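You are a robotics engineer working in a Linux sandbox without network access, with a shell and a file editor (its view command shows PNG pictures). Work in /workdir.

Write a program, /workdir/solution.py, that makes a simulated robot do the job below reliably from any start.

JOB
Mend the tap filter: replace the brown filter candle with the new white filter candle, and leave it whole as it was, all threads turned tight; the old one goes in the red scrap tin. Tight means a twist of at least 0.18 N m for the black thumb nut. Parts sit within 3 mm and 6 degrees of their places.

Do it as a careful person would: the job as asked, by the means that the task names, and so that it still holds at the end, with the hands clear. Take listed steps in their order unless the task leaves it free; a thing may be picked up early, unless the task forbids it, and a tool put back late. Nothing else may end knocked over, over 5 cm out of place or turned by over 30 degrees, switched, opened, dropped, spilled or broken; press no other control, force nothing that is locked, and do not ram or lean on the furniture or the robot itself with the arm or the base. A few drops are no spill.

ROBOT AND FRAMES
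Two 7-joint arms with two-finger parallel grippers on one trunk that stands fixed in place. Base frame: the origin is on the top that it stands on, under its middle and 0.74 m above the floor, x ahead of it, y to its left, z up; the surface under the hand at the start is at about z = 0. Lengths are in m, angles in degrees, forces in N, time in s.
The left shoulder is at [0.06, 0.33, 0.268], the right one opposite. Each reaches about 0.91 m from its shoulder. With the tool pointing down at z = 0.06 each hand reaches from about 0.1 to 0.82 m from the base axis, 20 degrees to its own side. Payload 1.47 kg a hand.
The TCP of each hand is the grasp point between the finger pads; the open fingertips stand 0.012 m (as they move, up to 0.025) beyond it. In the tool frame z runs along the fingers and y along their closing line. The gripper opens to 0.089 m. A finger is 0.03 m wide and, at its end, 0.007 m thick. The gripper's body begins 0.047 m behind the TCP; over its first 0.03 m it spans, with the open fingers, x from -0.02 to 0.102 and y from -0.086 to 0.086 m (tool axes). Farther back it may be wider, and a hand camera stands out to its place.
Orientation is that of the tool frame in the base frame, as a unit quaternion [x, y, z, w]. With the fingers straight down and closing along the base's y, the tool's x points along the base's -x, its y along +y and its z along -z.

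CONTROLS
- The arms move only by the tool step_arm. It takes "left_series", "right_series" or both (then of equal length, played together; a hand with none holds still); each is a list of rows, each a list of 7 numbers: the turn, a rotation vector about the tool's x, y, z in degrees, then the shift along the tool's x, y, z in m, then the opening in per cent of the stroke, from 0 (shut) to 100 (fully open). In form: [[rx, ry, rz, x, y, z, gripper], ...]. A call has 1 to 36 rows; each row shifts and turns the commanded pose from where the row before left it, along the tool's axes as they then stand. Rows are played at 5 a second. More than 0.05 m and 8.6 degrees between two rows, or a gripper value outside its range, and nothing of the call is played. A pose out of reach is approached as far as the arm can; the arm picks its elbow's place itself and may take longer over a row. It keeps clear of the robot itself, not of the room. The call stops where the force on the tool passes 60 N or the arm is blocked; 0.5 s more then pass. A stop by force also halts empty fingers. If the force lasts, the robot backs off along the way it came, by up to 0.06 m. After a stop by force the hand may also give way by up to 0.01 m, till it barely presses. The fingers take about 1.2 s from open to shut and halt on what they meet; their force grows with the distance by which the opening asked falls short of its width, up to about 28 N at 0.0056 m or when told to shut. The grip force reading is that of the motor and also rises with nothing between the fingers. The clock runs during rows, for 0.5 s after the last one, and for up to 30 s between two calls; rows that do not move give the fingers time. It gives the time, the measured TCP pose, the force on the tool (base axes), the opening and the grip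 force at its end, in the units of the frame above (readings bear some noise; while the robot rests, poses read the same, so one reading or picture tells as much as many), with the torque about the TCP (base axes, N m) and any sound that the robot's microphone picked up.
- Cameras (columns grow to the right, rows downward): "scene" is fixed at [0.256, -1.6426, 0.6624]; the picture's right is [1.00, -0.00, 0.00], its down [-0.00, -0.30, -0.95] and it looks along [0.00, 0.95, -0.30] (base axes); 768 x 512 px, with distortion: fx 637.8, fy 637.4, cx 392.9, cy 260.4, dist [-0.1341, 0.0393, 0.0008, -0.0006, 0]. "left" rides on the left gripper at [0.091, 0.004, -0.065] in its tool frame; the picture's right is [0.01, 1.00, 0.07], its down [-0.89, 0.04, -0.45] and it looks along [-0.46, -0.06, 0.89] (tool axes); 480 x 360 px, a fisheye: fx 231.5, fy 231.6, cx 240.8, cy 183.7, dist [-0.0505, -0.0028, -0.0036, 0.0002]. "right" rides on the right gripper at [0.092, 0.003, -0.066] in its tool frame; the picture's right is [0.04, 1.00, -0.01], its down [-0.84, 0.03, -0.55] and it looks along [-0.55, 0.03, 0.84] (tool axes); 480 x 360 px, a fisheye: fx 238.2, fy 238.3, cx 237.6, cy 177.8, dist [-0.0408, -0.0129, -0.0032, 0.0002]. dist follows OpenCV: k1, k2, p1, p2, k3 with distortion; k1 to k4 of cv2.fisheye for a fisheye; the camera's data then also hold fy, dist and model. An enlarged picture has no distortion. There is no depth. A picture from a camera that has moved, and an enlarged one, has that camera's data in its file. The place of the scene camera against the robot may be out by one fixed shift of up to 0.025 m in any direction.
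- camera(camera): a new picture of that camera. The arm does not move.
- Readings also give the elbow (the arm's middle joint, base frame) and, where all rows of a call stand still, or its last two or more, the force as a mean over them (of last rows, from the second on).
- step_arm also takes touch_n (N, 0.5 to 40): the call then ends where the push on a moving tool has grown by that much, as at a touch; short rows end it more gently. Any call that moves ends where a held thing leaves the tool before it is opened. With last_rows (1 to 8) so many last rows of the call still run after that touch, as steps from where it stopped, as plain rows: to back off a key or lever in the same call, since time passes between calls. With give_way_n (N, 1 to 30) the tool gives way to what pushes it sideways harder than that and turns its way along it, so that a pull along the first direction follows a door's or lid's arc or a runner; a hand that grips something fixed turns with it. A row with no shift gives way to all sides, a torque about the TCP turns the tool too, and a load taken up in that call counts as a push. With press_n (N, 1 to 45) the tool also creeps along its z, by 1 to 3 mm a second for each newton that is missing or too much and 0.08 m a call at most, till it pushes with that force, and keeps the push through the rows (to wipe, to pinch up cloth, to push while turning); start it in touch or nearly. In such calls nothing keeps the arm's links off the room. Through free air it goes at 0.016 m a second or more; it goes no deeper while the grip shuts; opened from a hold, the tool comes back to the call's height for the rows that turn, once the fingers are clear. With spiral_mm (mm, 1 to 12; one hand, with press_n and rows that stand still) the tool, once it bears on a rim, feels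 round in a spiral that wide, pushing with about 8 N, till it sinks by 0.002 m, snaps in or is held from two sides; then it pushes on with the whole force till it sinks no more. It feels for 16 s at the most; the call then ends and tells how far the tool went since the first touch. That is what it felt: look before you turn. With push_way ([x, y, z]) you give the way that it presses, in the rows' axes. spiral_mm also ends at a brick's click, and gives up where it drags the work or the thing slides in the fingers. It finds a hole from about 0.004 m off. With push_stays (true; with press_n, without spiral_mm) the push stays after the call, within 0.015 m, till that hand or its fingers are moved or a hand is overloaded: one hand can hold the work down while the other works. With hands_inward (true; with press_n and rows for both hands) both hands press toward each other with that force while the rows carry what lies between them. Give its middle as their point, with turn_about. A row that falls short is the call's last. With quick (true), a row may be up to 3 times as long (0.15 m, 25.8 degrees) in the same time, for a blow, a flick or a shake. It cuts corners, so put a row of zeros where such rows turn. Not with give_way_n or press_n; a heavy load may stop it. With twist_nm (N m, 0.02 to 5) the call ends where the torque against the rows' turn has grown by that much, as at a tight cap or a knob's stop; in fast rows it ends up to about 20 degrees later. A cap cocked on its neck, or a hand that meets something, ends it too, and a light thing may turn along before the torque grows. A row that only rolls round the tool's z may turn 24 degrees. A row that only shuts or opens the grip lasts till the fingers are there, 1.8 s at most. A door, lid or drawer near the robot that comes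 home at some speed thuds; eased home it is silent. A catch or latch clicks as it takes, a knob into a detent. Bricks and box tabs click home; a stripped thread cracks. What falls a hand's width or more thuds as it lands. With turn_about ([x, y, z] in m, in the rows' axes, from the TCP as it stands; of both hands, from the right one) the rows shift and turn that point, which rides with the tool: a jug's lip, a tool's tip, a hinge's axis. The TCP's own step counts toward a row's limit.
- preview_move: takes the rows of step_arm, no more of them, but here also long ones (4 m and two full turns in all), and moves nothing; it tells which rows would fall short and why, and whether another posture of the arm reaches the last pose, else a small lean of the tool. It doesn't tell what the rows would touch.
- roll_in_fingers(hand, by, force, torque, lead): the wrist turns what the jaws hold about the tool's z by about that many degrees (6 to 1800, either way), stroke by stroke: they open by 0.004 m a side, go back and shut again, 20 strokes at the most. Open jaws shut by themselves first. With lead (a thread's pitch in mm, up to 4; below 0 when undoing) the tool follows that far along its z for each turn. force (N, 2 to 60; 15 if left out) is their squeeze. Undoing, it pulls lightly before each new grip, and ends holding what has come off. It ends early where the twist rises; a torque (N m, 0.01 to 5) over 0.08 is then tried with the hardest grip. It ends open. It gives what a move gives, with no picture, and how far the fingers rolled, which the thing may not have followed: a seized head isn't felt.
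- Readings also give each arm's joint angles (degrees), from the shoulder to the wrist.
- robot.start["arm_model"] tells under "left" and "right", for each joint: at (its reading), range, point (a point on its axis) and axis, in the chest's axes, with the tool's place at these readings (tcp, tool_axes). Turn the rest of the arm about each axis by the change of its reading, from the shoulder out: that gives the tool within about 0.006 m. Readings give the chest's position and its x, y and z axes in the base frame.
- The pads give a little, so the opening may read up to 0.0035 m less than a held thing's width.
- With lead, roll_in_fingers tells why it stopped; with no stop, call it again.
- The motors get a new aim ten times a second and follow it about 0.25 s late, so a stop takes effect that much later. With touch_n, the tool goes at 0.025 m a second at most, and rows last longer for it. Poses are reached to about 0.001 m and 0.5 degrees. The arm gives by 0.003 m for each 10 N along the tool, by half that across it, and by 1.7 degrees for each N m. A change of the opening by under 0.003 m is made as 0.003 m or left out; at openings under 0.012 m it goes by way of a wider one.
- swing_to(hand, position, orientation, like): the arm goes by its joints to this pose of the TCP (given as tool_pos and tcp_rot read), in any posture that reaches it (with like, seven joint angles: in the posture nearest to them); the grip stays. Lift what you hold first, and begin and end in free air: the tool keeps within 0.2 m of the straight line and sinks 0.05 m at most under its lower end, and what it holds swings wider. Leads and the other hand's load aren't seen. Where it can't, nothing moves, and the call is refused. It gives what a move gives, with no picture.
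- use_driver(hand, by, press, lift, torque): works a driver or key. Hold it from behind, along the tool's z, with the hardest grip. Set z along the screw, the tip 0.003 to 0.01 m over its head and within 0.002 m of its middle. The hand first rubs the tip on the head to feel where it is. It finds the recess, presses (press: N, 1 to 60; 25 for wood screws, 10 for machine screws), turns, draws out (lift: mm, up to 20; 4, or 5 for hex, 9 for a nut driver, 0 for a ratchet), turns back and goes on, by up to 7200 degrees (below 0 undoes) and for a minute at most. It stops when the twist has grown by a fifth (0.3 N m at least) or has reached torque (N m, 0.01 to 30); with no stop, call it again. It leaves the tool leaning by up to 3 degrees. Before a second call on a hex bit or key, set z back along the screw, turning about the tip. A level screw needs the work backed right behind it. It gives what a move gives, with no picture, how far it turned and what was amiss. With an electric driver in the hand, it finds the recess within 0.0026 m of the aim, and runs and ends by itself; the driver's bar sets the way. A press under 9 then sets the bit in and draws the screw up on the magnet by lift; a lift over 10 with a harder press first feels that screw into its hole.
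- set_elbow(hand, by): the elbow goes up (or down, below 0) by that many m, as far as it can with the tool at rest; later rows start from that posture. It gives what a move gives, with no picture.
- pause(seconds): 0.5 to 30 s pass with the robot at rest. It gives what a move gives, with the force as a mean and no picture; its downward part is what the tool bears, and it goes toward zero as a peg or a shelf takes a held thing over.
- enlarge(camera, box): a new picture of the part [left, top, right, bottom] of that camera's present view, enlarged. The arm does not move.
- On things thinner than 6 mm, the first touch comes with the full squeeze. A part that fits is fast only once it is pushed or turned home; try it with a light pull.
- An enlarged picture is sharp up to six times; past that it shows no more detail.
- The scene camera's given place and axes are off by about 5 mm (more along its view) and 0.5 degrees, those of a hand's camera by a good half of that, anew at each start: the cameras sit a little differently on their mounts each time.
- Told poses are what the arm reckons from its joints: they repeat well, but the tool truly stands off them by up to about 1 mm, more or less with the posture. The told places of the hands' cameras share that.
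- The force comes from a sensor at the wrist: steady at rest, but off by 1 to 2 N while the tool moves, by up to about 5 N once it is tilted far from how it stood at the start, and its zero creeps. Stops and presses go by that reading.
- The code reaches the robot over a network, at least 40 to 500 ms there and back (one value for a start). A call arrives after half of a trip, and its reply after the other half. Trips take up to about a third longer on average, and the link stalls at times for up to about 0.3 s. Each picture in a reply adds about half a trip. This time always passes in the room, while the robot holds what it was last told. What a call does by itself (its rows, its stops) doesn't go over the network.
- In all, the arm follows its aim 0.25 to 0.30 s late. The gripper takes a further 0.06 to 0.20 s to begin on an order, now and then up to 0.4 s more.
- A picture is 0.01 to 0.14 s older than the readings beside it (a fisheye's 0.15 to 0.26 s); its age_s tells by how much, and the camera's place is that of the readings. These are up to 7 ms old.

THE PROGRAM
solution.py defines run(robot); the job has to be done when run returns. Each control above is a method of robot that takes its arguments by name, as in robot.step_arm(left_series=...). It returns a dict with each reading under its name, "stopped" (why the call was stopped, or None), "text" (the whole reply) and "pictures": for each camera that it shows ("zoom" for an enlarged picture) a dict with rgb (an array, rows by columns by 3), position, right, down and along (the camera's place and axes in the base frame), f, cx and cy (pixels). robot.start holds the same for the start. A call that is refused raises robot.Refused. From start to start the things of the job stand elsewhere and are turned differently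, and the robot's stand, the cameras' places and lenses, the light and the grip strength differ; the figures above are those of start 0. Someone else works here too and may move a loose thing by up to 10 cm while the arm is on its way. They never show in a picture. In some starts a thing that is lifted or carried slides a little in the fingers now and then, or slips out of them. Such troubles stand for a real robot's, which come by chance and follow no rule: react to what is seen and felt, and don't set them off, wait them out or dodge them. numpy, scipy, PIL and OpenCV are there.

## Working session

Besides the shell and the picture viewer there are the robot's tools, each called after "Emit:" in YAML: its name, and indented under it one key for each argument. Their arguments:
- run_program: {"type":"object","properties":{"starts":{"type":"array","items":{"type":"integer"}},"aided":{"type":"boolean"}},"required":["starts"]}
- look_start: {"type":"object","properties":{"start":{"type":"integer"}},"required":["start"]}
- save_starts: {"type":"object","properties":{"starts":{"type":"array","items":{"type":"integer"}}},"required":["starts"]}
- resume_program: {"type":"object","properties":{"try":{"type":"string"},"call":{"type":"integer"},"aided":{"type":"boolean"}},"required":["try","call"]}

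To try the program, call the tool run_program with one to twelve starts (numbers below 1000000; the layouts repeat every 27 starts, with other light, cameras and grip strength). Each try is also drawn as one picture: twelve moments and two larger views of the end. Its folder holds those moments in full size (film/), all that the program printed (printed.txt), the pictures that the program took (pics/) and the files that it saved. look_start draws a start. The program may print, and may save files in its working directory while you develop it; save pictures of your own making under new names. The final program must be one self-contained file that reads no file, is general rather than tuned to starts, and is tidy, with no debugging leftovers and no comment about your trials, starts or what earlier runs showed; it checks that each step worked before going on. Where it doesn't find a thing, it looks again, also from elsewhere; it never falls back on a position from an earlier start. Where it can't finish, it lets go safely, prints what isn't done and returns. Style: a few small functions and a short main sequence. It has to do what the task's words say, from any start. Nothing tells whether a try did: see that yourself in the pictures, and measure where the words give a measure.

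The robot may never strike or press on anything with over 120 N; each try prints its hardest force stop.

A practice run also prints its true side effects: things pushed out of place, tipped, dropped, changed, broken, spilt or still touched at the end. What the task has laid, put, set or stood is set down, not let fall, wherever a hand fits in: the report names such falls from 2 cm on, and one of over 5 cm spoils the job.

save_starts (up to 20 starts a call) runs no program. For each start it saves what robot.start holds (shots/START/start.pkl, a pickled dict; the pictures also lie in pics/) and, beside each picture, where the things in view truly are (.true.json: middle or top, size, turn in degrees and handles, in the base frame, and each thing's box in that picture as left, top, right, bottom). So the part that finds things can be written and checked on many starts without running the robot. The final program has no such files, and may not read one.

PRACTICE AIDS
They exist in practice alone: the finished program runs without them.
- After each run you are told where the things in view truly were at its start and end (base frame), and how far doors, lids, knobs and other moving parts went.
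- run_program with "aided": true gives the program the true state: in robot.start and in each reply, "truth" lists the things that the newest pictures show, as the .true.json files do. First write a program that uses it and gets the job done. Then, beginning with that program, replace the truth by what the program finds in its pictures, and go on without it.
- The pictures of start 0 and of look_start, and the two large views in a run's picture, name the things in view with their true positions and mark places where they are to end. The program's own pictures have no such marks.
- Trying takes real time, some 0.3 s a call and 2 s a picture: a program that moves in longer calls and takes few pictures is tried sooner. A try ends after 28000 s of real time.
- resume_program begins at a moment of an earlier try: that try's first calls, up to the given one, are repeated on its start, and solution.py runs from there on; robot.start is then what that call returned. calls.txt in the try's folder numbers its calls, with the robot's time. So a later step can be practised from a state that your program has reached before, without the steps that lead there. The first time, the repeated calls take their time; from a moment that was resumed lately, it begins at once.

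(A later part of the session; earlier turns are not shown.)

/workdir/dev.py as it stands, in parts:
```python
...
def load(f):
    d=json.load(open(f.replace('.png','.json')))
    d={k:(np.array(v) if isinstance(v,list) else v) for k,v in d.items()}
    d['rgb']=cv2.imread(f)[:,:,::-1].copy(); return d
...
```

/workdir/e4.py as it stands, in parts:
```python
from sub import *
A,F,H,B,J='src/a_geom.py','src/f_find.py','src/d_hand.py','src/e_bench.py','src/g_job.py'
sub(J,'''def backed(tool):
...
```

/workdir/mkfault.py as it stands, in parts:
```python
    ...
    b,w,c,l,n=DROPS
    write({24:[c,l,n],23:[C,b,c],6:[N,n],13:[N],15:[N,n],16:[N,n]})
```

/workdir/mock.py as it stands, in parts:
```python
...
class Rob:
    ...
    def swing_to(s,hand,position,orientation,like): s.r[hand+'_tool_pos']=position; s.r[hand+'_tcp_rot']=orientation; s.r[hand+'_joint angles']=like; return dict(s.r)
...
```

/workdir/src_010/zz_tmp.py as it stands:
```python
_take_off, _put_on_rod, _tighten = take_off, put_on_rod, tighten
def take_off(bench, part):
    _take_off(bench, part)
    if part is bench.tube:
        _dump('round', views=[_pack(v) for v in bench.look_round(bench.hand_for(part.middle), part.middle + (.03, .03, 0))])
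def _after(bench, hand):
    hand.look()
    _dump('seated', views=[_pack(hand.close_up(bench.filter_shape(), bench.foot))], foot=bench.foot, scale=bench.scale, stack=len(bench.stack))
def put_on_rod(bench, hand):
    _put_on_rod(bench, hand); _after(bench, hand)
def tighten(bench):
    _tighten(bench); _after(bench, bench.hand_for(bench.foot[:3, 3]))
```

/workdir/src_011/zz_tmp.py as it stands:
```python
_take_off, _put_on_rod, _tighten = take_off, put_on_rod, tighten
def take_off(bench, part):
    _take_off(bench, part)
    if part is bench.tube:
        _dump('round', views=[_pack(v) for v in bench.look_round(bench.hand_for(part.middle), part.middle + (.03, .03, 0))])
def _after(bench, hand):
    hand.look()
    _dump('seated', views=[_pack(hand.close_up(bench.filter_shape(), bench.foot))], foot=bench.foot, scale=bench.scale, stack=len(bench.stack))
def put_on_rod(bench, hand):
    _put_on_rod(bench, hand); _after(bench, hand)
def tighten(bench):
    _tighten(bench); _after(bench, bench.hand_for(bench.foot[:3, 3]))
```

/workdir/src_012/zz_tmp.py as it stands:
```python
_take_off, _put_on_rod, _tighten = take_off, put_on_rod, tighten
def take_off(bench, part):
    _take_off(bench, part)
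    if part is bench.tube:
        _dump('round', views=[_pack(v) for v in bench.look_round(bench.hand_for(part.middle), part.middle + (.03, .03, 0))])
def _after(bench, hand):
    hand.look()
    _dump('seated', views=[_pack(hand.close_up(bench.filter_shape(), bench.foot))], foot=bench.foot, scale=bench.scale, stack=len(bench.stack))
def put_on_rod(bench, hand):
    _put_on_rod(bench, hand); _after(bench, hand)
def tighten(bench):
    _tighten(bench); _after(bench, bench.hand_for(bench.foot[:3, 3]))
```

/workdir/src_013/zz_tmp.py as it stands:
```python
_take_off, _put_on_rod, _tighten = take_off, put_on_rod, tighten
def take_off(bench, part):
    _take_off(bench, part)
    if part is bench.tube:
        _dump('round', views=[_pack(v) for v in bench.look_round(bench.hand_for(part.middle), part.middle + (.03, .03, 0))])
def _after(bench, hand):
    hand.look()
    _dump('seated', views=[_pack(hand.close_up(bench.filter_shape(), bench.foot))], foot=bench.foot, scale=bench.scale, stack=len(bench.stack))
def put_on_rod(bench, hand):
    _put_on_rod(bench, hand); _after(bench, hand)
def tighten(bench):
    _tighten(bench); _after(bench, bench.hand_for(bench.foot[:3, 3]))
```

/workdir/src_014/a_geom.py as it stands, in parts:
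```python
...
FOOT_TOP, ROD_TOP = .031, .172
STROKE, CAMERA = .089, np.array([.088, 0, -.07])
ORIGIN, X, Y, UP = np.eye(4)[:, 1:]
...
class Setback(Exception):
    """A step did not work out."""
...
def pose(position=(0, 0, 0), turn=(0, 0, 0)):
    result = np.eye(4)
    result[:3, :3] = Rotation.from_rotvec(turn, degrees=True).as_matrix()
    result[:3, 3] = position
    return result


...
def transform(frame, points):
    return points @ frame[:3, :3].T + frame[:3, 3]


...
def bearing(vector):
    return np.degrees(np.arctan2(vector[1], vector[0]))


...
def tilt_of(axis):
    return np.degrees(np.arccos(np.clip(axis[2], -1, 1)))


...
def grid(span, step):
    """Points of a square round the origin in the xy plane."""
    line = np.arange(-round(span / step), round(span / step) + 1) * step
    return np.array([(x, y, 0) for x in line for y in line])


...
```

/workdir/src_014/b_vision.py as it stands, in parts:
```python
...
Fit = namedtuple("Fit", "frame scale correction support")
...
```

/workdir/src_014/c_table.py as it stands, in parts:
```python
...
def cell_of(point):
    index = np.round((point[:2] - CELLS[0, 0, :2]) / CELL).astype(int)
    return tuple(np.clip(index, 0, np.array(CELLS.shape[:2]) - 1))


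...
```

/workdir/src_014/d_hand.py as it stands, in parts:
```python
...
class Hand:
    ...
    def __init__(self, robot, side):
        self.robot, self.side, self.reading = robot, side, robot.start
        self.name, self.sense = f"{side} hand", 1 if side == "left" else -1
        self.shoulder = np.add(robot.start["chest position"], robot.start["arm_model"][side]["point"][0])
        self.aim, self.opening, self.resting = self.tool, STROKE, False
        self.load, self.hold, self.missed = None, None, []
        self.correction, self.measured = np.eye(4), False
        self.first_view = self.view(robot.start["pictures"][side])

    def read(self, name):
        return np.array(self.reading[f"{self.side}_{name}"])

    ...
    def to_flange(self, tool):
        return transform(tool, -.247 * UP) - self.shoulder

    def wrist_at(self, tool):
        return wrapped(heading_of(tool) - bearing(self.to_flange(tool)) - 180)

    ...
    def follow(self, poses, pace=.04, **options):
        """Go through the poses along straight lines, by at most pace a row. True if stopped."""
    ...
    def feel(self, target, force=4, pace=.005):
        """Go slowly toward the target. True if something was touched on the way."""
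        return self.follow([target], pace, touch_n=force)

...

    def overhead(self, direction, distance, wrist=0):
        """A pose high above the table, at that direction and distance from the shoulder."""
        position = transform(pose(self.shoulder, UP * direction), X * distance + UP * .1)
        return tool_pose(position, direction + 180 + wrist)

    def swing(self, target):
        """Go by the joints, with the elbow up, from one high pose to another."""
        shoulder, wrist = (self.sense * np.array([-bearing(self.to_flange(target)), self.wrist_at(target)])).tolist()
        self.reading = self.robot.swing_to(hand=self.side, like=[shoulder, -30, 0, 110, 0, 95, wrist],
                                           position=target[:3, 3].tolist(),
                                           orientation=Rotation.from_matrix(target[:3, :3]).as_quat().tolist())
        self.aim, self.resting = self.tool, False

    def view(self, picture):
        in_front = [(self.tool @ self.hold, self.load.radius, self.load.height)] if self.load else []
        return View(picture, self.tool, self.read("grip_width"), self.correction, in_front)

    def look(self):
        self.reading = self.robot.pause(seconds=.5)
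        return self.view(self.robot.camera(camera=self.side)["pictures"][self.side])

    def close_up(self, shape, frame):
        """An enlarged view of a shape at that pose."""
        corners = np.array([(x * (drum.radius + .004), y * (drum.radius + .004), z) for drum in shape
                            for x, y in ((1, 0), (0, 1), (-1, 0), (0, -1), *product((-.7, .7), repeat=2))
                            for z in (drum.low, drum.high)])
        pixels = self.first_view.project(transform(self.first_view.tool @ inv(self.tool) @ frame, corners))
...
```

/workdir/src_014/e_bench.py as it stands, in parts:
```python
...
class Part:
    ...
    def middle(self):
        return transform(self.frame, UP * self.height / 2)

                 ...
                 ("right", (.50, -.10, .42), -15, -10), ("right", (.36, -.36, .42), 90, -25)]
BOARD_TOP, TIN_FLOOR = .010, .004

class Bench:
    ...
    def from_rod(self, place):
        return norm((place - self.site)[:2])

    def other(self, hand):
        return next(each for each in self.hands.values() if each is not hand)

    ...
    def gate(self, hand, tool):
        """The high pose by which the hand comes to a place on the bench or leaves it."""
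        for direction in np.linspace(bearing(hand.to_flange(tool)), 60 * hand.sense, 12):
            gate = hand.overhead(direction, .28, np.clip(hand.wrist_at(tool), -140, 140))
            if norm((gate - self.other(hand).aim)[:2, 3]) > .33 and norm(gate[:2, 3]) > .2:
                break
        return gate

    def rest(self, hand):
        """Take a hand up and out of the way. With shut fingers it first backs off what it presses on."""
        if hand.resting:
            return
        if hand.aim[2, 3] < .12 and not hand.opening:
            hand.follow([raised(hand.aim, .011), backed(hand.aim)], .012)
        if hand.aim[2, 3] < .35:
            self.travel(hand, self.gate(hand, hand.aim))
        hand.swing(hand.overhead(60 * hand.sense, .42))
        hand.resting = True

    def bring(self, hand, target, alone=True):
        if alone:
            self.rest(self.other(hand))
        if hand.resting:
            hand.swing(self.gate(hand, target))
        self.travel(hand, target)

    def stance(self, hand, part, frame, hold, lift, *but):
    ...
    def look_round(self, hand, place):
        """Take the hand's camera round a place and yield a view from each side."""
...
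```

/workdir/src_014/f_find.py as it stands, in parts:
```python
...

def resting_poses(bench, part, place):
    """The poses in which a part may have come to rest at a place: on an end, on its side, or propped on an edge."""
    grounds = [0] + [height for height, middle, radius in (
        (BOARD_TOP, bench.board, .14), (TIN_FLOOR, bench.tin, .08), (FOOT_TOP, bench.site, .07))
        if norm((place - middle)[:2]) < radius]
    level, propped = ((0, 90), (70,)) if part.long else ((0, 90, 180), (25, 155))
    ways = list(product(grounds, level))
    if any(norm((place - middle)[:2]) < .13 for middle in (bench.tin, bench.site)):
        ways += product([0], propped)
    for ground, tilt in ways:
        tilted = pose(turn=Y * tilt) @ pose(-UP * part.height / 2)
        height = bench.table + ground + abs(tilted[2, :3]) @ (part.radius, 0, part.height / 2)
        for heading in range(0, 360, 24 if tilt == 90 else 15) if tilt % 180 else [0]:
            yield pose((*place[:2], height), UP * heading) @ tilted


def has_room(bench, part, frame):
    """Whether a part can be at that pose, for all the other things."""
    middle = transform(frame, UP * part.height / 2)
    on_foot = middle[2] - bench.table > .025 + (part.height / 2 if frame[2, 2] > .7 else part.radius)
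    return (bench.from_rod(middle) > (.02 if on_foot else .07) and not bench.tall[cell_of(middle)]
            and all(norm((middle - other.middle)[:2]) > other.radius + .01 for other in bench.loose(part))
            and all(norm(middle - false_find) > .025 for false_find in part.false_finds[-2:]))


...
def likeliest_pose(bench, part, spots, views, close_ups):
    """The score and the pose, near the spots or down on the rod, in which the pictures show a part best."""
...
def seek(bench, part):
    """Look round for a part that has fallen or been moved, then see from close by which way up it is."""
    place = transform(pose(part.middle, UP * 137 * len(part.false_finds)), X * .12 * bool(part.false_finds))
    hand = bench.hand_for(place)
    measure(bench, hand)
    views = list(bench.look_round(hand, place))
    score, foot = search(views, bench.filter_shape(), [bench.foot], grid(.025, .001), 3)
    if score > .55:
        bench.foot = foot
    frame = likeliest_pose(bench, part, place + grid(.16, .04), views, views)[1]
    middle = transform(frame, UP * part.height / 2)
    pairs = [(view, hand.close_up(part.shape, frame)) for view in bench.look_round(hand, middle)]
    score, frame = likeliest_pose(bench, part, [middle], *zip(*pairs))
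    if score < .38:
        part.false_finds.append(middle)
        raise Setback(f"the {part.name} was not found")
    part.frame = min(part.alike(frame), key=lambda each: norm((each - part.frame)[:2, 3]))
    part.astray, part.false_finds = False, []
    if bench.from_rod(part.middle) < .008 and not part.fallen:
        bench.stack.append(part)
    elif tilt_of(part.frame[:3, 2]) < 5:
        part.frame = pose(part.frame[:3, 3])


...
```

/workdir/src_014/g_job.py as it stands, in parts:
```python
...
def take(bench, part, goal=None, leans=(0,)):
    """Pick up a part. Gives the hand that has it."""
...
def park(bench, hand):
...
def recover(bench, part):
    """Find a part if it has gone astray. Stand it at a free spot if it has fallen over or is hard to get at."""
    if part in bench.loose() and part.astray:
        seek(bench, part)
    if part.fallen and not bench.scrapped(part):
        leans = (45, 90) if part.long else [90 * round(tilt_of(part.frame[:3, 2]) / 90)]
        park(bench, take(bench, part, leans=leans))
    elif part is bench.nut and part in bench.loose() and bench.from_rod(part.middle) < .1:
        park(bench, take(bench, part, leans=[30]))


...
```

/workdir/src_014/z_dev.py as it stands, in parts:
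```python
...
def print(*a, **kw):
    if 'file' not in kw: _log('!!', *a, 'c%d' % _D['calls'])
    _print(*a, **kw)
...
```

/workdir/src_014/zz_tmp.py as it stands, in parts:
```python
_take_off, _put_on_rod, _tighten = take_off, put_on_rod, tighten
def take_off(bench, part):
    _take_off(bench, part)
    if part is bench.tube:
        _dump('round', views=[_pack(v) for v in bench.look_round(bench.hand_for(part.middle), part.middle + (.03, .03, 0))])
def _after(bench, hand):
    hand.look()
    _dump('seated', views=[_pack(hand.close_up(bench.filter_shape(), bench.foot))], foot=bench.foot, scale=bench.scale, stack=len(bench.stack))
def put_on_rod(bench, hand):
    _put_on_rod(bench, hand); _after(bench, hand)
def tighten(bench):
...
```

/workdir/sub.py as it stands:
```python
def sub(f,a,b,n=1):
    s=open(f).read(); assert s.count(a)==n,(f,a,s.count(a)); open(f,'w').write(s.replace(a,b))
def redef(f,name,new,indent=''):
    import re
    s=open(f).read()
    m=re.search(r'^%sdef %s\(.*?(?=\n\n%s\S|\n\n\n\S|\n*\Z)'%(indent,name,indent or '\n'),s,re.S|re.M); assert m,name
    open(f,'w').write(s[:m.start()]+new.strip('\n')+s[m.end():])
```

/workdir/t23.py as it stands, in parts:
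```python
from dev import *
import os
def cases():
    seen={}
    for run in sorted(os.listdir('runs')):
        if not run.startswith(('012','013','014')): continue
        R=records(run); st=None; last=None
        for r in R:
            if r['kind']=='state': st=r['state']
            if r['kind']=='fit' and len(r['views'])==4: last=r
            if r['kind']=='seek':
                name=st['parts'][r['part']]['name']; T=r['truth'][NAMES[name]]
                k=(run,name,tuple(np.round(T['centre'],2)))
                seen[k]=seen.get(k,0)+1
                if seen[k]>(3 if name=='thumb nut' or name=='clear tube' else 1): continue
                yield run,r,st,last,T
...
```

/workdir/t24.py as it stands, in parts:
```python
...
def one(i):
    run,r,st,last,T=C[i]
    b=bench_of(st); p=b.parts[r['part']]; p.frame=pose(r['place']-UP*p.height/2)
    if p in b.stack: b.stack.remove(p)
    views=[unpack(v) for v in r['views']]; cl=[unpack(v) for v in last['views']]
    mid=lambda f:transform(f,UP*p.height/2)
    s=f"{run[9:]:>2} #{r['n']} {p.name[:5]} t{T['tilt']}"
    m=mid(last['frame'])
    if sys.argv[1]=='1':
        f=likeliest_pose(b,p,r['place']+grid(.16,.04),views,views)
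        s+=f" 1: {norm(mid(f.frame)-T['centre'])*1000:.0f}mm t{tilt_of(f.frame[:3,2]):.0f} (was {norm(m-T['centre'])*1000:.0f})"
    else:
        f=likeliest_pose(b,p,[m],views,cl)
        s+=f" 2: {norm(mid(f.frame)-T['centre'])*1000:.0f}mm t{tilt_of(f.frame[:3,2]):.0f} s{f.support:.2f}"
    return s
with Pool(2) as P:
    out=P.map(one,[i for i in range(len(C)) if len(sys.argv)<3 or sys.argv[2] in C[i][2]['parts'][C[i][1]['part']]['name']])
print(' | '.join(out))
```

```bash
cd /workdir && cat src/b_vision.py src/c_table.py
```

```text
# ---------------------------------------------------------------- seeing

class View:
    """A picture of a hand camera. in_front lists drums (pose, radius, height) that hide parts of it."""

    def __init__(self, picture, tool, opening, correction, in_front=()):
        self.picture, self.tool, self.opening, self.in_front = picture, tool, opening, in_front
        told = pose(picture["position"])
        told[:3, :3] = np.transpose([picture["right"], picture["down"], picture["along"]])
        self.camera = told @ correction
        self.size = np.array(picture["rgb"].shape[1::-1])

    def unmasked(self):
        view = copy(self)
        view.in_front = ()
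        return view

    def project(self, points, nudge=np.eye(4)):
        lens = self.picture
        local = transform(inv(self.camera @ nudge), points)
        if lens.get("model") == "fisheye":
            off_axis = norm(local[..., :2], axis=-1) + 1e-9
            angle = np.minimum(np.arctan2(off_axis, local[..., 2]), 1.4)
            gain = angle * np.polyval([*lens["dist"][::-1], 1], angle ** 2) / off_axis
        else:
            gain = 1 / np.maximum(local[..., 2], 1e-3)
        focus = lens["f"], lens.get("fy", lens["f"])
        return local[..., :2] * gain[..., None] * focus + (lens["cx"], lens["cy"])

    def sample(self, image, pixels):
        return cv2.remap(image, pixels.astype(np.float32), None, cv2.INTER_LINEAR)

    def normals(self, points, tangents):
        along = self.project(points + tangents * 1e-4) - self.project(points)
        return along[:, ::-1] * (1, -1) / norm(along, axis=1, keepdims=True)

    def unhidden(self, points):
        """Which points the hand's fingers, its body and what it holds leave in sight."""
        eye = self.camera[:3, 3]
        length = norm(points - eye, axis=-1, keepdims=True)
        rays = eye + (points - eye)[..., None, :] * np.minimum(np.arange(.05, .22, .006) / length, 1)[..., None]
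        x, y, z = np.moveaxis(transform(inv(self.tool), rays), -1, 0)
        out, back = abs(y) - self.opening / 2, fingertip(self.opening) + .001 - z
        hidden = (abs(x) < .017) & (back > 0) & (out > -.0005) & (out < .008 + back / 3)
        hidden |= (abs(x) < .04) & (z < -.045)
        for frame, radius, height in self.in_front:
            hidden |= inside(transform(inv(frame), rays), Drum(radius + .002, -.002, height))
        return ~hidden.any(axis=-1)

    @cached_property
    def slopes(self):
        """Colour gradients, rows x columns x 6, in units of the picture's usual gradient."""
        tone = cv2.GaussianBlur(np.sqrt(self.picture["rgb"].astype(np.float32) + 10), (0, 0), 1.0)
        tone += 1.5 * (tone - tone.mean(axis=2, keepdims=True))
        both = np.dstack([cv2.Sobel(tone, -1, 1, 0), cv2.Sobel(tone, -1, 0, 1)])
        return both / max(np.median(norm(both, axis=2)), .5)

    @cached_property
    def edge_maps(self):
        """For eight directions of the normal, how surely (0 to 1) such an edge passes near a pixel."""
        power = (self.slopes ** 2).sum(axis=2) + 1e-6
        maps = []
        for angle in np.arange(8) * np.pi / 8:
            across = self.slopes[..., :3] * np.cos(angle) + self.slopes[..., 3:] * np.sin(angle)
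            sure = ((across ** 2).sum(axis=2) / power) ** 4 * power / (power + 6)
            maps.append(cv2.GaussianBlur(cv2.dilate(sure, np.ones((3, 3))), (0, 0), 1.0))
        return np.pad(np.array(maps)[:, 1:-1, 1:-1], ((0, 0), (1, 1), (1, 1)))

    @cached_property
    def shading(self):
        """Gradients of brightness and of two tints, rows x columns x 2 x 3, up to length 1; zero at bold edges."""
        tone = np.log(cv2.GaussianBlur(self.picture["rgb"].astype(np.float32), (0, 0), 1.8) + 8)
        slopes = np.stack(np.gradient(tone, axis=(1, 0)), axis=2) @ [(.33, 2.1, 1.2), (.33, 0, -2.4), (.33, -2.1, 1.2)]
        steepness = norm(slopes, axis=(2, 3))
        faint = ndimage.maximum_filter(steepness, 5, mode="constant", cval=1) < .17
        return (slopes * (faint / np.hypot(steepness, .02))[..., None, None]).astype(np.float32)


def outline(shape, frame, view, spacing):
    """Points and tangents, in the shape's own frame, of the edges that the view can show."""
    eye = transform(inv(frame), view.camera[:3, 3])
    points, tangents = [], []
    for drum in shape:
        count = int(np.clip(2 * np.pi * drum.radius, .06, .25) / spacing)
        angles = np.linspace(0, 2 * np.pi, count, endpoint=False)
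        spokes = np.c_[np.cos(angles), np.sin(angles), 0 * angles]
        for edge, height in (("t", drum.high), ("b", drum.low)):
            if edge in drum.edges:
                points.append(spokes * drum.radius + UP * height)
                tangents.append(spokes[:, [1, 0, 2]] * (-1, 1, 0))
        if "s" in drum.edges and norm(eye[:2]) > 1.5 * drum.radius:
            heights = np.arange(drum.low + spacing, drum.high - spacing, 2 * spacing)
            for side in (-1, 1):
                angle = np.arctan2(eye[1], eye[0]) + side * np.arccos(drum.radius / norm(eye[:2]))
                points.append(np.outer(heights, UP) + (X * np.cos(angle) + Y * np.sin(angle)) * drum.radius)
                tangents.append(np.tile(UP, (len(heights), 1)))
    points, tangents = np.vstack(points), np.vstack(tangents)
    sight = (eye - points) / norm(eye - points, axis=1, keepdims=True)
    rays = points[:, None] + sight[:, None] * np.r_[.001, .002, np.arange(.004, .17, .003)][:, None]
    seen = view.unhidden(transform(frame, points))
    for drum in shape:
        if drum.solid:
            seen &= ~inside(rays, drum).any(axis=1)
    return points[seen], tangents[seen]


def match(view, shape, frame, shifts):
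    """How well (0 to 1) the shape's outline lies on edges, for each small shift of its pose.

    A clear shape has faint edges; it also scores for darkening and tinting what is behind it.
    """
    points, tangents = outline(shape, frame, view, .004)
    if len(points) < 20:
        return np.zeros(len(shifts))
    points, tangents = transform(frame, points), tangents @ frame[:3, :3].T
    pixels, normals = view.project(points), view.normals(points, tangents)
    rates = [(view.project(points + axis * .005) - view.project(points - axis * .005)) / .01 for axis in np.eye(3)]
    columns, rows = np.clip(np.round(pixels + np.tensordot(shifts, rates, 1)).astype(int), 0, view.size - 1).T
    directions = np.round(bearing(normals.T) / 22.5).astype(int) % 8
    score = view.edge_maps[directions[:, None], rows, columns].mean(axis=0)
    if not any(drum.solid for drum in shape):
        outward = normals * np.sign(((pixels - pixels.mean(axis=0)) * normals).sum(axis=1, keepdims=True))
        rim = (outward @ pixels.T).max(axis=1) < (outward * pixels).sum(axis=1) + 1.5
        step = np.tensordot(outward[rim], view.shading[rows[rim], columns[rim]], ((0, 1), (0, 2))) / max(rim.sum(), 20)
        score += step[:, 0] + norm(step[:, 1:], axis=1)
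    return score


def search(views, shape, frames, shifts, count=2):
    """The score and the pose of the best match among the shifted frames; so many of the best views count."""
    best = 0, frames[0]
    for frame in frames:
        scores = np.sort([match(view, shape, frame, shifts) for view in views], axis=0)[-count:].mean(axis=0)
        if scores.max() > best[0]:
            best = scores.max(), pose(shifts[scores.argmax()]) @ frame
    return best


def nearest_edges(view, points, tangents, reach):
    """For outline points: the edge pixels found within reach of them, the normals and the strengths."""
    pixels, normals = view.project(points), view.normals(points, tangents)
    width = max(2.5, reach * view.picture["f"] / norm(points.mean(axis=0) - view.camera[:3, 3]))
    offsets = np.linspace(-1.5, 1.5, 61) * width
    slopes = view.sample(view.slopes, pixels[:, None] + normals[:, None] * offsets[:, None])
    slopes = slopes.reshape(len(points), -1, 2, 3)
    across = norm(np.einsum("pojc,pj->poc", slopes, normals), axis=2)
    strength = across * (across / (norm(slopes, axis=(2, 3)) + 1e-6)) ** 4
    peaks = (across >= np.roll(across, 1, axis=1)) & (across > np.roll(across, -1, axis=1))
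    peaks[:, [0, -1]] = False
    chosen = (peaks * strength / (strength + 6) * np.exp(-(offsets / width) ** 2 / 2)).argmax(axis=1)
    return pixels + normals * offsets[chosen, None], normals, (peaks * strength)[np.arange(len(points)), chosen]


Fit = namedtuple("Fit", "frame scale correction support")


def fit(views, shape, frame, shift, tilt=(0, 0), scale=0, camera=(0, 0), reach=.003):
    """Draw a shape's outline onto the edges in the views.

    shift and tilt (along and about the shape's axes), scale and camera (its shift and turn on the
    hand) tell how far each may be off. support is the share of the outline that lies on edges.
    """
    doubt = np.r_[shift, tilt, scale, [camera[0]] * 3, [camera[1]] * 3]

    def unpack(guess):
        values = guess * doubt
        return frame @ pose(values[:3], (*values[3:5], 0)), 1 + values[5], pose(values[6:9], values[9:])

    def misses(guess, edges):
        placed, size, nudge = unpack(guess)
        return np.concatenate([((view.project(transform(placed, points * size), nudge) - pixels) * normals).sum(axis=1)
                               for view, points, pixels, normals, _ in edges])

    guess = np.zeros(12)
    outlines = [(view, *outline(shape, frame, view, .0015)) for view in views]
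    outlines = [entry for entry in outlines if len(entry[1]) > 20]
    if not outlines:
        return Fit(*unpack(guess), 0)
    for width in np.geomspace(reach, .0005, 7):
        placed, size, nudge = unpack(guess)
        edges = []
        for view, points, tangents in outlines:
            apparent = view.camera @ inv(view.camera @ nudge) @ placed
            edges.append((view, points, *nearest_edges(
                view, transform(apparent, points * size), tangents @ apparent[:3, :3].T, width)))
        strength = np.concatenate([entry[4] for entry in edges])
        miss = misses(guess, edges)
        rates = np.transpose([(misses(guess + step, edges) - miss) / .01 for step in np.eye(12) * .01])
        for _ in range(5):
            weight = .2 * strength ** 2 / (strength ** 2 + 9) / (1 + (miss * .0006 / width) ** 2) ** 2
            step = -np.linalg.solve(rates.T * weight @ rates + np.eye(12), rates.T @ (weight * miss) + guess)
            guess, miss = guess + step, miss + rates @ step
    shown = np.concatenate([((pixels > 0) & (pixels < view.size)).all(axis=1) for view, _, pixels, _, _ in edges])
    return Fit(*unpack(guess), ((abs(miss) < 1.5) & (strength > 1.5)).sum() / max(shown.sum(), len(shown) / 2))


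def best_fit(view, shape, frames, shift, **doubts):
    return max((fit([view], shape, frame, shift, **doubts) for frame in frames), key=lambda found: found.support)


CELL = .005
CELLS = np.stack(np.meshgrid(np.arange(0, 1, CELL), np.arange(-.7, .55, CELL), [0.], indexing="ij"), -1)[:, :, 0]


def table_colours(view, height):
    """Masks over CELLS, taken at that height: in sight, like the table's wood, reddish, and deep red."""
    points = CELLS + UP * height
    rgb = view.sample(cv2.GaussianBlur(view.picture["rgb"], (0, 0), 1.2), view.project(points))
    seen = view.unhidden(points) & (rgb.max(axis=2) > 14)
    red_green, green_blue = np.moveaxis(-np.diff(np.log(rgb + 8.), axis=2), 2, 0)
    hue, depth = bearing((red_green, green_blue)), np.hypot(red_green, green_blue)
    steep = norm(points[..., :2] - view.camera[:2, 3], axis=2) < 1.5 * view.camera[2, 3]
    warm = seen & steep & (red_green > .12) & (red_green < .8) & (green_blue > -.05)
    wood = seen & warm.any()
    if warm.any():
        wood &= (abs(hue - np.median(hue[warm])) < 12) & (abs(depth / np.median(depth[warm]) - 1) < .5)
    reddish = seen & ~wood & (red_green > .12) & (hue < 38)
    return seen, wood & steep, reddish, reddish & (red_green > .7)


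def find_tin(view, table):
    """The middle of the red patch that has the size and shape of the scrap tin, or None. Its floor may glare."""
    _, _, reddish, red = table_colours(view, table + .02)
    filled = ndimage.binary_fill_holes(ndimage.binary_closing(reddish, iterations=2))
    patches, count = ndimage.label(ndimage.binary_opening(filled, iterations=2))
    for patch in (patches == index + 1 for index in range(count)):
        middle, sides, _ = cv2.minAreaRect(CELLS[patch][:, :2].astype(np.float32))
        if (.092 < min(sides) < .14 and .13 < max(sides) < .185 and red[patch].mean() > .1
                and patch.sum() * CELL ** 2 > .85 * np.prod(sides)):
            return np.array([*middle, 0])
    return None


def distance_to(mask):
    return ndimage.distance_transform_edt(~mask) * CELL


def cell_of(point):
    index = np.round((point[:2] - CELLS[0, 0, :2]) / CELL).astype(int)
    return tuple(np.clip(index, 0, np.array(CELLS.shape[:2]) - 1))


def cells_from(point):
    return norm(CELLS[..., :2] - point[:2], axis=2)


def cells_near(point, radius):
    return cells_from(point) < radius
```

```bash
cd /workdir && cat > e5.py <<'EOF'
from sub import *
f='src/d_hand.py'
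sub(f,'''        self.aim, self.opening, self.resting = self.tool, STROKE, False
''','''        self.aim, self.opening = self.tool, STROKE
        self.resting, self.aside = False, 60 * self.sense
''')
redef(f,'swing','''
    def swing(self, target):
        """Go by the joints, with the elbow up, from one high pose to another."""
        if self.resting:
            self.follow([self.overhead(self.aside)])
        shoulder, wrist = (self.sense * np.array([-bearing(self.to_flange(target)), self.wrist_at(target)])).tolist()
        self.reading = self.robot.swing_to(hand=self.side, like=[shoulder, -30, 0, 110, 0, 95, wrist],
                                           position=target[:3, 3].tolist(),
                                           orientation=Rotation.from_matrix(target[:3, :3]).as_quat().tolist())
        self.aim, self.resting = self.tool, False
        if self.reading["stopped"]:
            self.aside *= .7
            raise Setback(f"the {self.name} was stopped in its swing")

    def withdraw(self):
        """Swing aside and feel the way outward, which takes the elbow out of the other arm's way."""
        self.swing(self.overhead(self.aside))
        if self.feel(self.overhead(self.aside, distance=.42), 5):
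            self.follow([self.aim @ pose(X * -.03)])
        self.resting = True
''','    ')
sub(f,"def overhead(self, direction, distance, wrist=0):","def overhead(self, direction, wrist=0, distance=.28):")
f='src/e_bench.py'
sub(f,"bearing(hand.to_flange(tool)), 60 * hand.sense, 12)","bearing(hand.to_flange(tool)), hand.aside, 12)")
sub(f,"hand.overhead(direction, .28, np.clip","hand.overhead(direction, np.clip")
sub(f,'''        hand.swing(hand.overhead(60 * hand.sense, .42))
        hand.resting = True
''','''        hand.withdraw()
''')
sub(f,'''    def bring(self, hand, target, alone=True):
        if alone:
            self.rest(self.other(hand))
''','''    def bring(self, hand, target, alone=True):
        """Take a hand to the target. If it is empty and its elbow has drifted sideways, it goes by way of its rest."""
        if alone:
            self.rest(self.other(hand))
        if abs(hand.read("joint angles")[2]) > 50 and not hand.load:
            self.rest(hand)
''')
f='src/f_find.py'
redef(f,'resting_poses','''
def resting_poses(bench, part, place):
    """The poses in which a part may have come to rest at a place: on an end, on its side, or propped on an edge."""
    grounds = [0] + [height for height, middle, radius in (
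        (BOARD_TOP, bench.board, .14), (TIN_FLOOR, bench.tin, .08), (FOOT_TOP, bench.site, .07))
        if norm((place - middle)[:2]) < radius]
    level, propped = ((0, 90), (70,)) if part.long else ((0, 90, 180), (25, 155))
    ways = [*product(grounds, level), *[(0, 50)] * (part is bench.nut)]
    if any(norm((place - middle)[:2]) < .13 for middle in (bench.tin, bench.site)):
        ways += product([0], propped)
    if part.long and norm((place - bench.tin)[:2]) < .1:
        ways.append((TIN_RIM, 90))
    for ground, tilt in ways:
        tilted = pose(turn=Y * tilt) @ pose(-UP * part.height / 2)
        depth = max(abs(tilted[2, 0]) * drum.radius - transform(tilted, UP * end)[2]
                    for drum in part.shape for end in (drum.low, drum.high))
        for heading in range(0, 360, 24 if tilt == 90 else 15) if tilt % 180 else [0]:
            yield pose((*place[:2], bench.table + ground + depth), UP * heading) @ tilted
''')
sub(f,'''    return (bench.from_rod(middle) > (.02 if on_foot else .07) and not bench.tall[cell_of(middle)]
''','''    return (bench.from_rod(middle) > (.02 if on_foot else .07) and norm(middle[:2]) > .12
            and not bench.tall[cell_of(middle)]
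''')
sub(f,'''    pairs = [(view, hand.close_up(part.shape, frame)) for view in bench.look_round(hand, middle)]
    score, frame = likeliest_pose(bench, part, [middle], *zip(*pairs))
    if score < .38:
        part.false_finds.append(middle)
        raise''','''    try:
        pairs = [(view, hand.close_up(part.shape, frame)) for view in bench.look_round(hand, middle)]
        score, frame = likeliest_pose(bench, part, [middle], *zip(*pairs))
    finally:
        part.false_finds.append(middle)
    if score < .38:
        raise''')
sub('src/e_bench.py',"BOARD_TOP, TIN_FLOOR = .010, .004","BOARD_TOP, TIN_FLOOR, TIN_RIM = .010, .004, .028")
sub('src/g_job.py','''        leans = (45, 90) if part.long else [90 * round(tilt_of(part.frame[:3, 2]) / 90)]
        park(bench, take(bench, part, leans=leans))''','''        nearest = min((45, 90, 180), key=lambda lean: abs(lean - tilt_of(part.frame[:3, 2])))
        park(bench, take(bench, part, leans=(45, 90) if part.long else [nearest]))''')
EOF
python3 e5.py && python3 t23.py && cat > t26.py <<'EOF'
from dev import *
C=pickle.load(open('v/cases.pkl','rb'))
for i,(run,r,st,last,T) in enumerate(C):
    if run.startswith('014'):
        print(i,run,r['n'],st['parts'][r['part']]['name'],T['centre'],T['tilt'],'table %.3f'%st['foot'][2,3], 'found',transform(last['frame'],UP*.008).round(3))
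print(C[-1][1]['truth'].get('scrap'))
EOF
python3 t26.py
```

```text
92 014_start13 213 thumb nut [0.25, -0.049, 0.008] 180 table -0.000 found [0.416 0.109 0.171]
93 014_start13 381 brown candle [0.417, 0.11, 0.084] 0 table -0.000 found [0.416 0.11  0.045]
94 014_start15 174 thumb nut [0.312, -0.508, 0.012] 49 table -0.000 found [ 0.342 -0.34   0.168]
95 014_start15 415 thumb nut [0.312, -0.508, 0.012] 49 table -0.000 found [ 0.342 -0.341  0.168]
96 014_start15 574 thumb nut [0.312, -0.508, 0.012] 49 table -0.000 found [ 0.343 -0.34   0.168]
97 014_start16 208 thumb nut [0.388, 0.141, 0.003] 90 table -0.009 found [ 0.182 -0.011  0.162]
98 014_start16 482 thumb nut [0.38, 0.076, 0.003] 90 table -0.009 found [ 0.182 -0.012  0.162]
99 014_start23 192 clear tube [0.377, 0.223, 0.026] 90 table -0.000 found [0.38  0.088 0.039]
100 014_start23 372 brown candle [0.495, 0.012, 0.017] 90 table -0.000 found [0.379 0.091 0.045]
101 014_start23 588 clear tube [0.551, 0.227, 0.026] 90 table -0.000 found [0.38  0.089 0.039]
102 014_start24 302 clear tube [0.38, -0.401, 0.056] 91 table -0.002 found [ 0.271 -0.257  0.037]
103 014_start24 487 clear tube [0.38, -0.401, 0.056] 91 table -0.002 found [ 0.27  -0.258  0.037]
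104 014_start24 696 clear tube [0.38, -0.401, 0.056] 91 table -0.002 found [ 0.271 -0.257  0.037]
105 014_start6 260 thumb nut [0.33, -0.187, 0.0] 0 table -0.008 found [ 0.209 -0.05   0.156]
106 014_start6 603 thumb nut [0.295, -0.207, 0.003] 49 table -0.008 found [ 0.21  -0.05   0.157]
107 014_start6 726 thumb nut [0.295, -0.207, 0.003] 49 table -0.008 found [ 0.21  -0.05   0.157]
108 014_start6 849 thumb nut [0.295, -0.207, 0.003] 49 table -0.008 found [ 0.21  -0.049  0.157]
{'name': 'scrap', 'top': [0.3, -0.317, -0.004], 'size': [0.14, 0.102], 'yaw': -74.0}
```

```bash
cd /workdir && python3 - <<'EOF'
from sub import *
sub('t23.py',"last=r\n","last,prev=prev or r,r\n"); sub('t23.py',"last=None","last=prev=None")
sub('t24.py',"f=likeliest_pose(b,p,r['place']+grid(.16,.04),views,views)","sc_,fr=likeliest_pose(b,p,r['place']+grid(.16,.04),views,views); f=Fit(fr,0,0,sc_)")
sub('t24.py',"f=likeliest_pose(b,p,[m],views,cl)","sc_,fr=likeliest_pose(b,p,[m],views,cl); f=Fit(fr,0,0,sc_)")
sub('t24.py',"[i for i in range(len(C)) if len(sys.argv)<3 or sys.argv[2] in C[i][2]['parts'][C[i][1]['part']]['name']]","eval(sys.argv[2]) if sys.argv[2][0] in '[r' else [i for i in range(len(C)) if sys.argv[2] in C[i][2]['parts'][C[i][1]['part']]['name']]")
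EOF
python3 t23.py; time python3 t24.py 1 '[94,102,106,97,92,105]'
```

```text
15 #174 thumb t49 1: 2mm t53 (was 5) | 24 #302 clear t91 1: 2mm t89 (was 35) |  6 #603 thumb t49 1: 3mm t2 (was 3) | 16 #208 thumb t90 1: 2mm t91 (was 5) | 13 #213 thumb t180 1: 3mm t0 (was 1) |  6 #260 thumb t0 1: 1mm t1 (was 1)
real	1m59.375s
user	3m31.975s
sys	0m0.371s
```

```bash
cd /workdir && time python3 t24.py 2 thumb | tr '|' '\n' | awk '{print $1,$2,$4,$6,$7,$8}' | paste -sd'|'
```

```text
1 #63 t0 3mm t2 s0.22|1 #108 t0 123mm t96 s0.09|1 #153 t0 204mm t82 s0.28|1 #500 t0 1mm t2 s0.83|13 #400 t0 116mm t81 s0.14|13 #445 t0 196mm t92 s0.15|13 #490 t0 204mm t99 s0.23|24 #559 t90 1mm t91 s0.69|24 #607 t90 2mm t156 s0.47|24 #672 t0 1mm t1 s0.88|26 #63 t90 0mm t90 s0.69|26 #111 t90 0mm t90 s0.67|26 #159 t90 0mm t90 s0.63|4 #63 t0 0mm t0 s0.84|4 #201 t90 1mm t91 s0.70|6 #63 t0 1mm t1 s0.84|6 #497 t0 1mm t1 s0.87|6 #545 t0 1mm t2 s0.93|6 #593 t0 1mm t2 s0.92|7 #63 t0 3mm t2 s0.38|7 #108 t0 145mm t101 s0.10|7 #153 t0 92mm t90 s-0.16|7 #336 t0 3mm t2 s0.36|7 #381 t0 178mm t96 s0.04|9 #63 t90 75mm t86 s0.16|9 #111 t90 129mm t89 s0.21|9 #156 t90 73mm t86 s0.18|10 #159 t0 126mm t92 s0.09|10 #306 t0 124mm t84 s0.21|10 #547 t0 3mm t1 s0.14|17 #786 t0 1mm t1 s0.80|23 #971 t0 1mm t0 s0.85|23 #1219 t0 1mm t1 s0.86|23 #1467 t0 1mm t1 s0.88|24 #697 t8 1mm t8 s0.67|24 #861 t8 1mm t7 s0.70|24 #1025 t8 1mm t6 s0.68|26 #263 t90 1mm t90 s0.70|26 #511 t90 1mm t90 s0.68|26 #764 t90 1mm t90 s0.69|5 #1159 t0 1mm t0 s0.87|7 #268 t0 1mm t1 s0.80|9 #177 t90 0mm t90 s0.65|13 #213 t180 1mm t178 s0.71|15 #174 t49 1mm t50 s0.73|15 #415 t49 198mm t85 s0.15|15 #574 t49 254mm t1 s0.03|16 #208 t90 1mm t89 s0.70|16 #482 t90 1mm t90 s0.68|6 #260 t0 1mm t0 s0.77|6 #603 t49 1mm t51 s0.70|6 #726 t49 234mm t0 s-0.02|6 #849 t49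 234mm t1 s-0.01
real	1m32.602s
user	2m57.715s
sys	0m1.094s
```

```bash
cd /workdir && rm src/zz_tmp.py && ./build.sh && time python3 mock.py 2>&1 | tail -8 | cut -c1-200; cat mock.py | head -50
```

```text
1416 solution.py
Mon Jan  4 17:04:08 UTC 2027
Setback: the lid left the fingers.
Setback: the thumb nut left the fingers.
"""dry run of solution.py: catches Python errors only"""
import sys,os,pickle,time
import dev
R=dev.records('008_start1'); sv=[dev.unpack(v) for v in R[0]['views']]
zoom=[dev.unpack(r['views'][0]) for r in R if r['kind']=='fit'][0].picture
start=pickle.load(open('shots/1/start.pkl','rb'))
src=open('solution.py').read(); os.makedirs('/tmp/m',exist_ok=True); os.chdir('/tmp/m'); os.system('rm -f log.txt data.pkl')
exec(compile(src,'/workdir/solution.py','exec'))
class Rob:
    class Refused(Exception): pass
    def __init__(s): s.start=start; s.r={k:v for k,v in start.items() if k!='pictures'}; s.r['text']=''; s.n=0
    def put(s,k,T): s.r[k+'_tool_pos']=T[:3,3].round(4).tolist(); s.r[k+'_tcp_rot']=Rotation.from_matrix(T[:3,:3]).as_quat().tolist()
    def step_arm(s,**kw):
        k='left' if 'left_series' in kw else 'right'; T=pose(s.r[k+'_tool_pos'],Rotation.from_quat(s.r[k+'_tcp_rot']).as_rotvec(degrees=True))
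        for r in kw[k+'_series']:
            assert norm(r[3:6])<=.05 and (norm(r[:3])<=8.6 or (norm(r[:2])==0 and abs(r[2])<=24)),r
            T=T@pose(r[3:6],r[:3])
        names=[f.name for f in __import__('traceback').extract_stack()]
        s.r['stopped']='x'*20 if 'twist_nm' in kw else None
        if 'lower' in names and 'touch_n' in kw and norm(r[3:6])<.0021: T=raised(T,.014); s.r['stopped']='x'*20
        s.put(k,T); s.r[k+'_grip_width']=r[6]*.00089+.011; s.n+=1
        if 'travel' in names and 'hover' in names and s.n%11==0: s.r[k+'_grip_width']=0
        return dict(s.r)
    def swing_to(s,hand,position,orientation,like): s.r[hand+'_tool_pos']=position; s.r[hand+'_tcp_rot']=orientation; s.r[hand+'_joint angles']=like; return dict(s.r)
    def pause(s,seconds): return dict(s.r)
    def camera(s,camera): return dict(s.r,pictures={camera:sv[1].picture})
    def enlarge(s,camera,box): return dict(s.r,pictures={'zoom':zoom})
_rs,_s,_f=read_survey,search,fit
def read_survey(b,v):
    global search
    r=_rs(b,sv)
    def search(v,sh,fr,sf,*a): a or _s(v,sh,fr[:30],sf,*a); return .9+.01*np.random.rand(),fr[len(fr)//2+(5 if len(fr)>50 else 0)]
    return r
def fit(v,sh,fr,*a,**k): _f(v,sh,fr,*a,**k); return Fit(fr,1,np.eye(4),.9)
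run(Rob())
real	0m25.334s
user	0m25.266s
sys	0m0.480s
```

```bash
cd /workdir && sed -i 's/write({24:\[c,l,n\],23:\[C,b,c\],6:\[N,n\],13:\[N\],15:\[N,n\],16:\[N,n\]})/write({24:[c,l,n],23:[C,b,c],6:[N,n],15:[N,n]})/' mkfault.py && python3 mkfault.py 0 && ./build.sh src/zz_fault.py
```

```text
1456 solution.py
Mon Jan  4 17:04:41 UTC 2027
```

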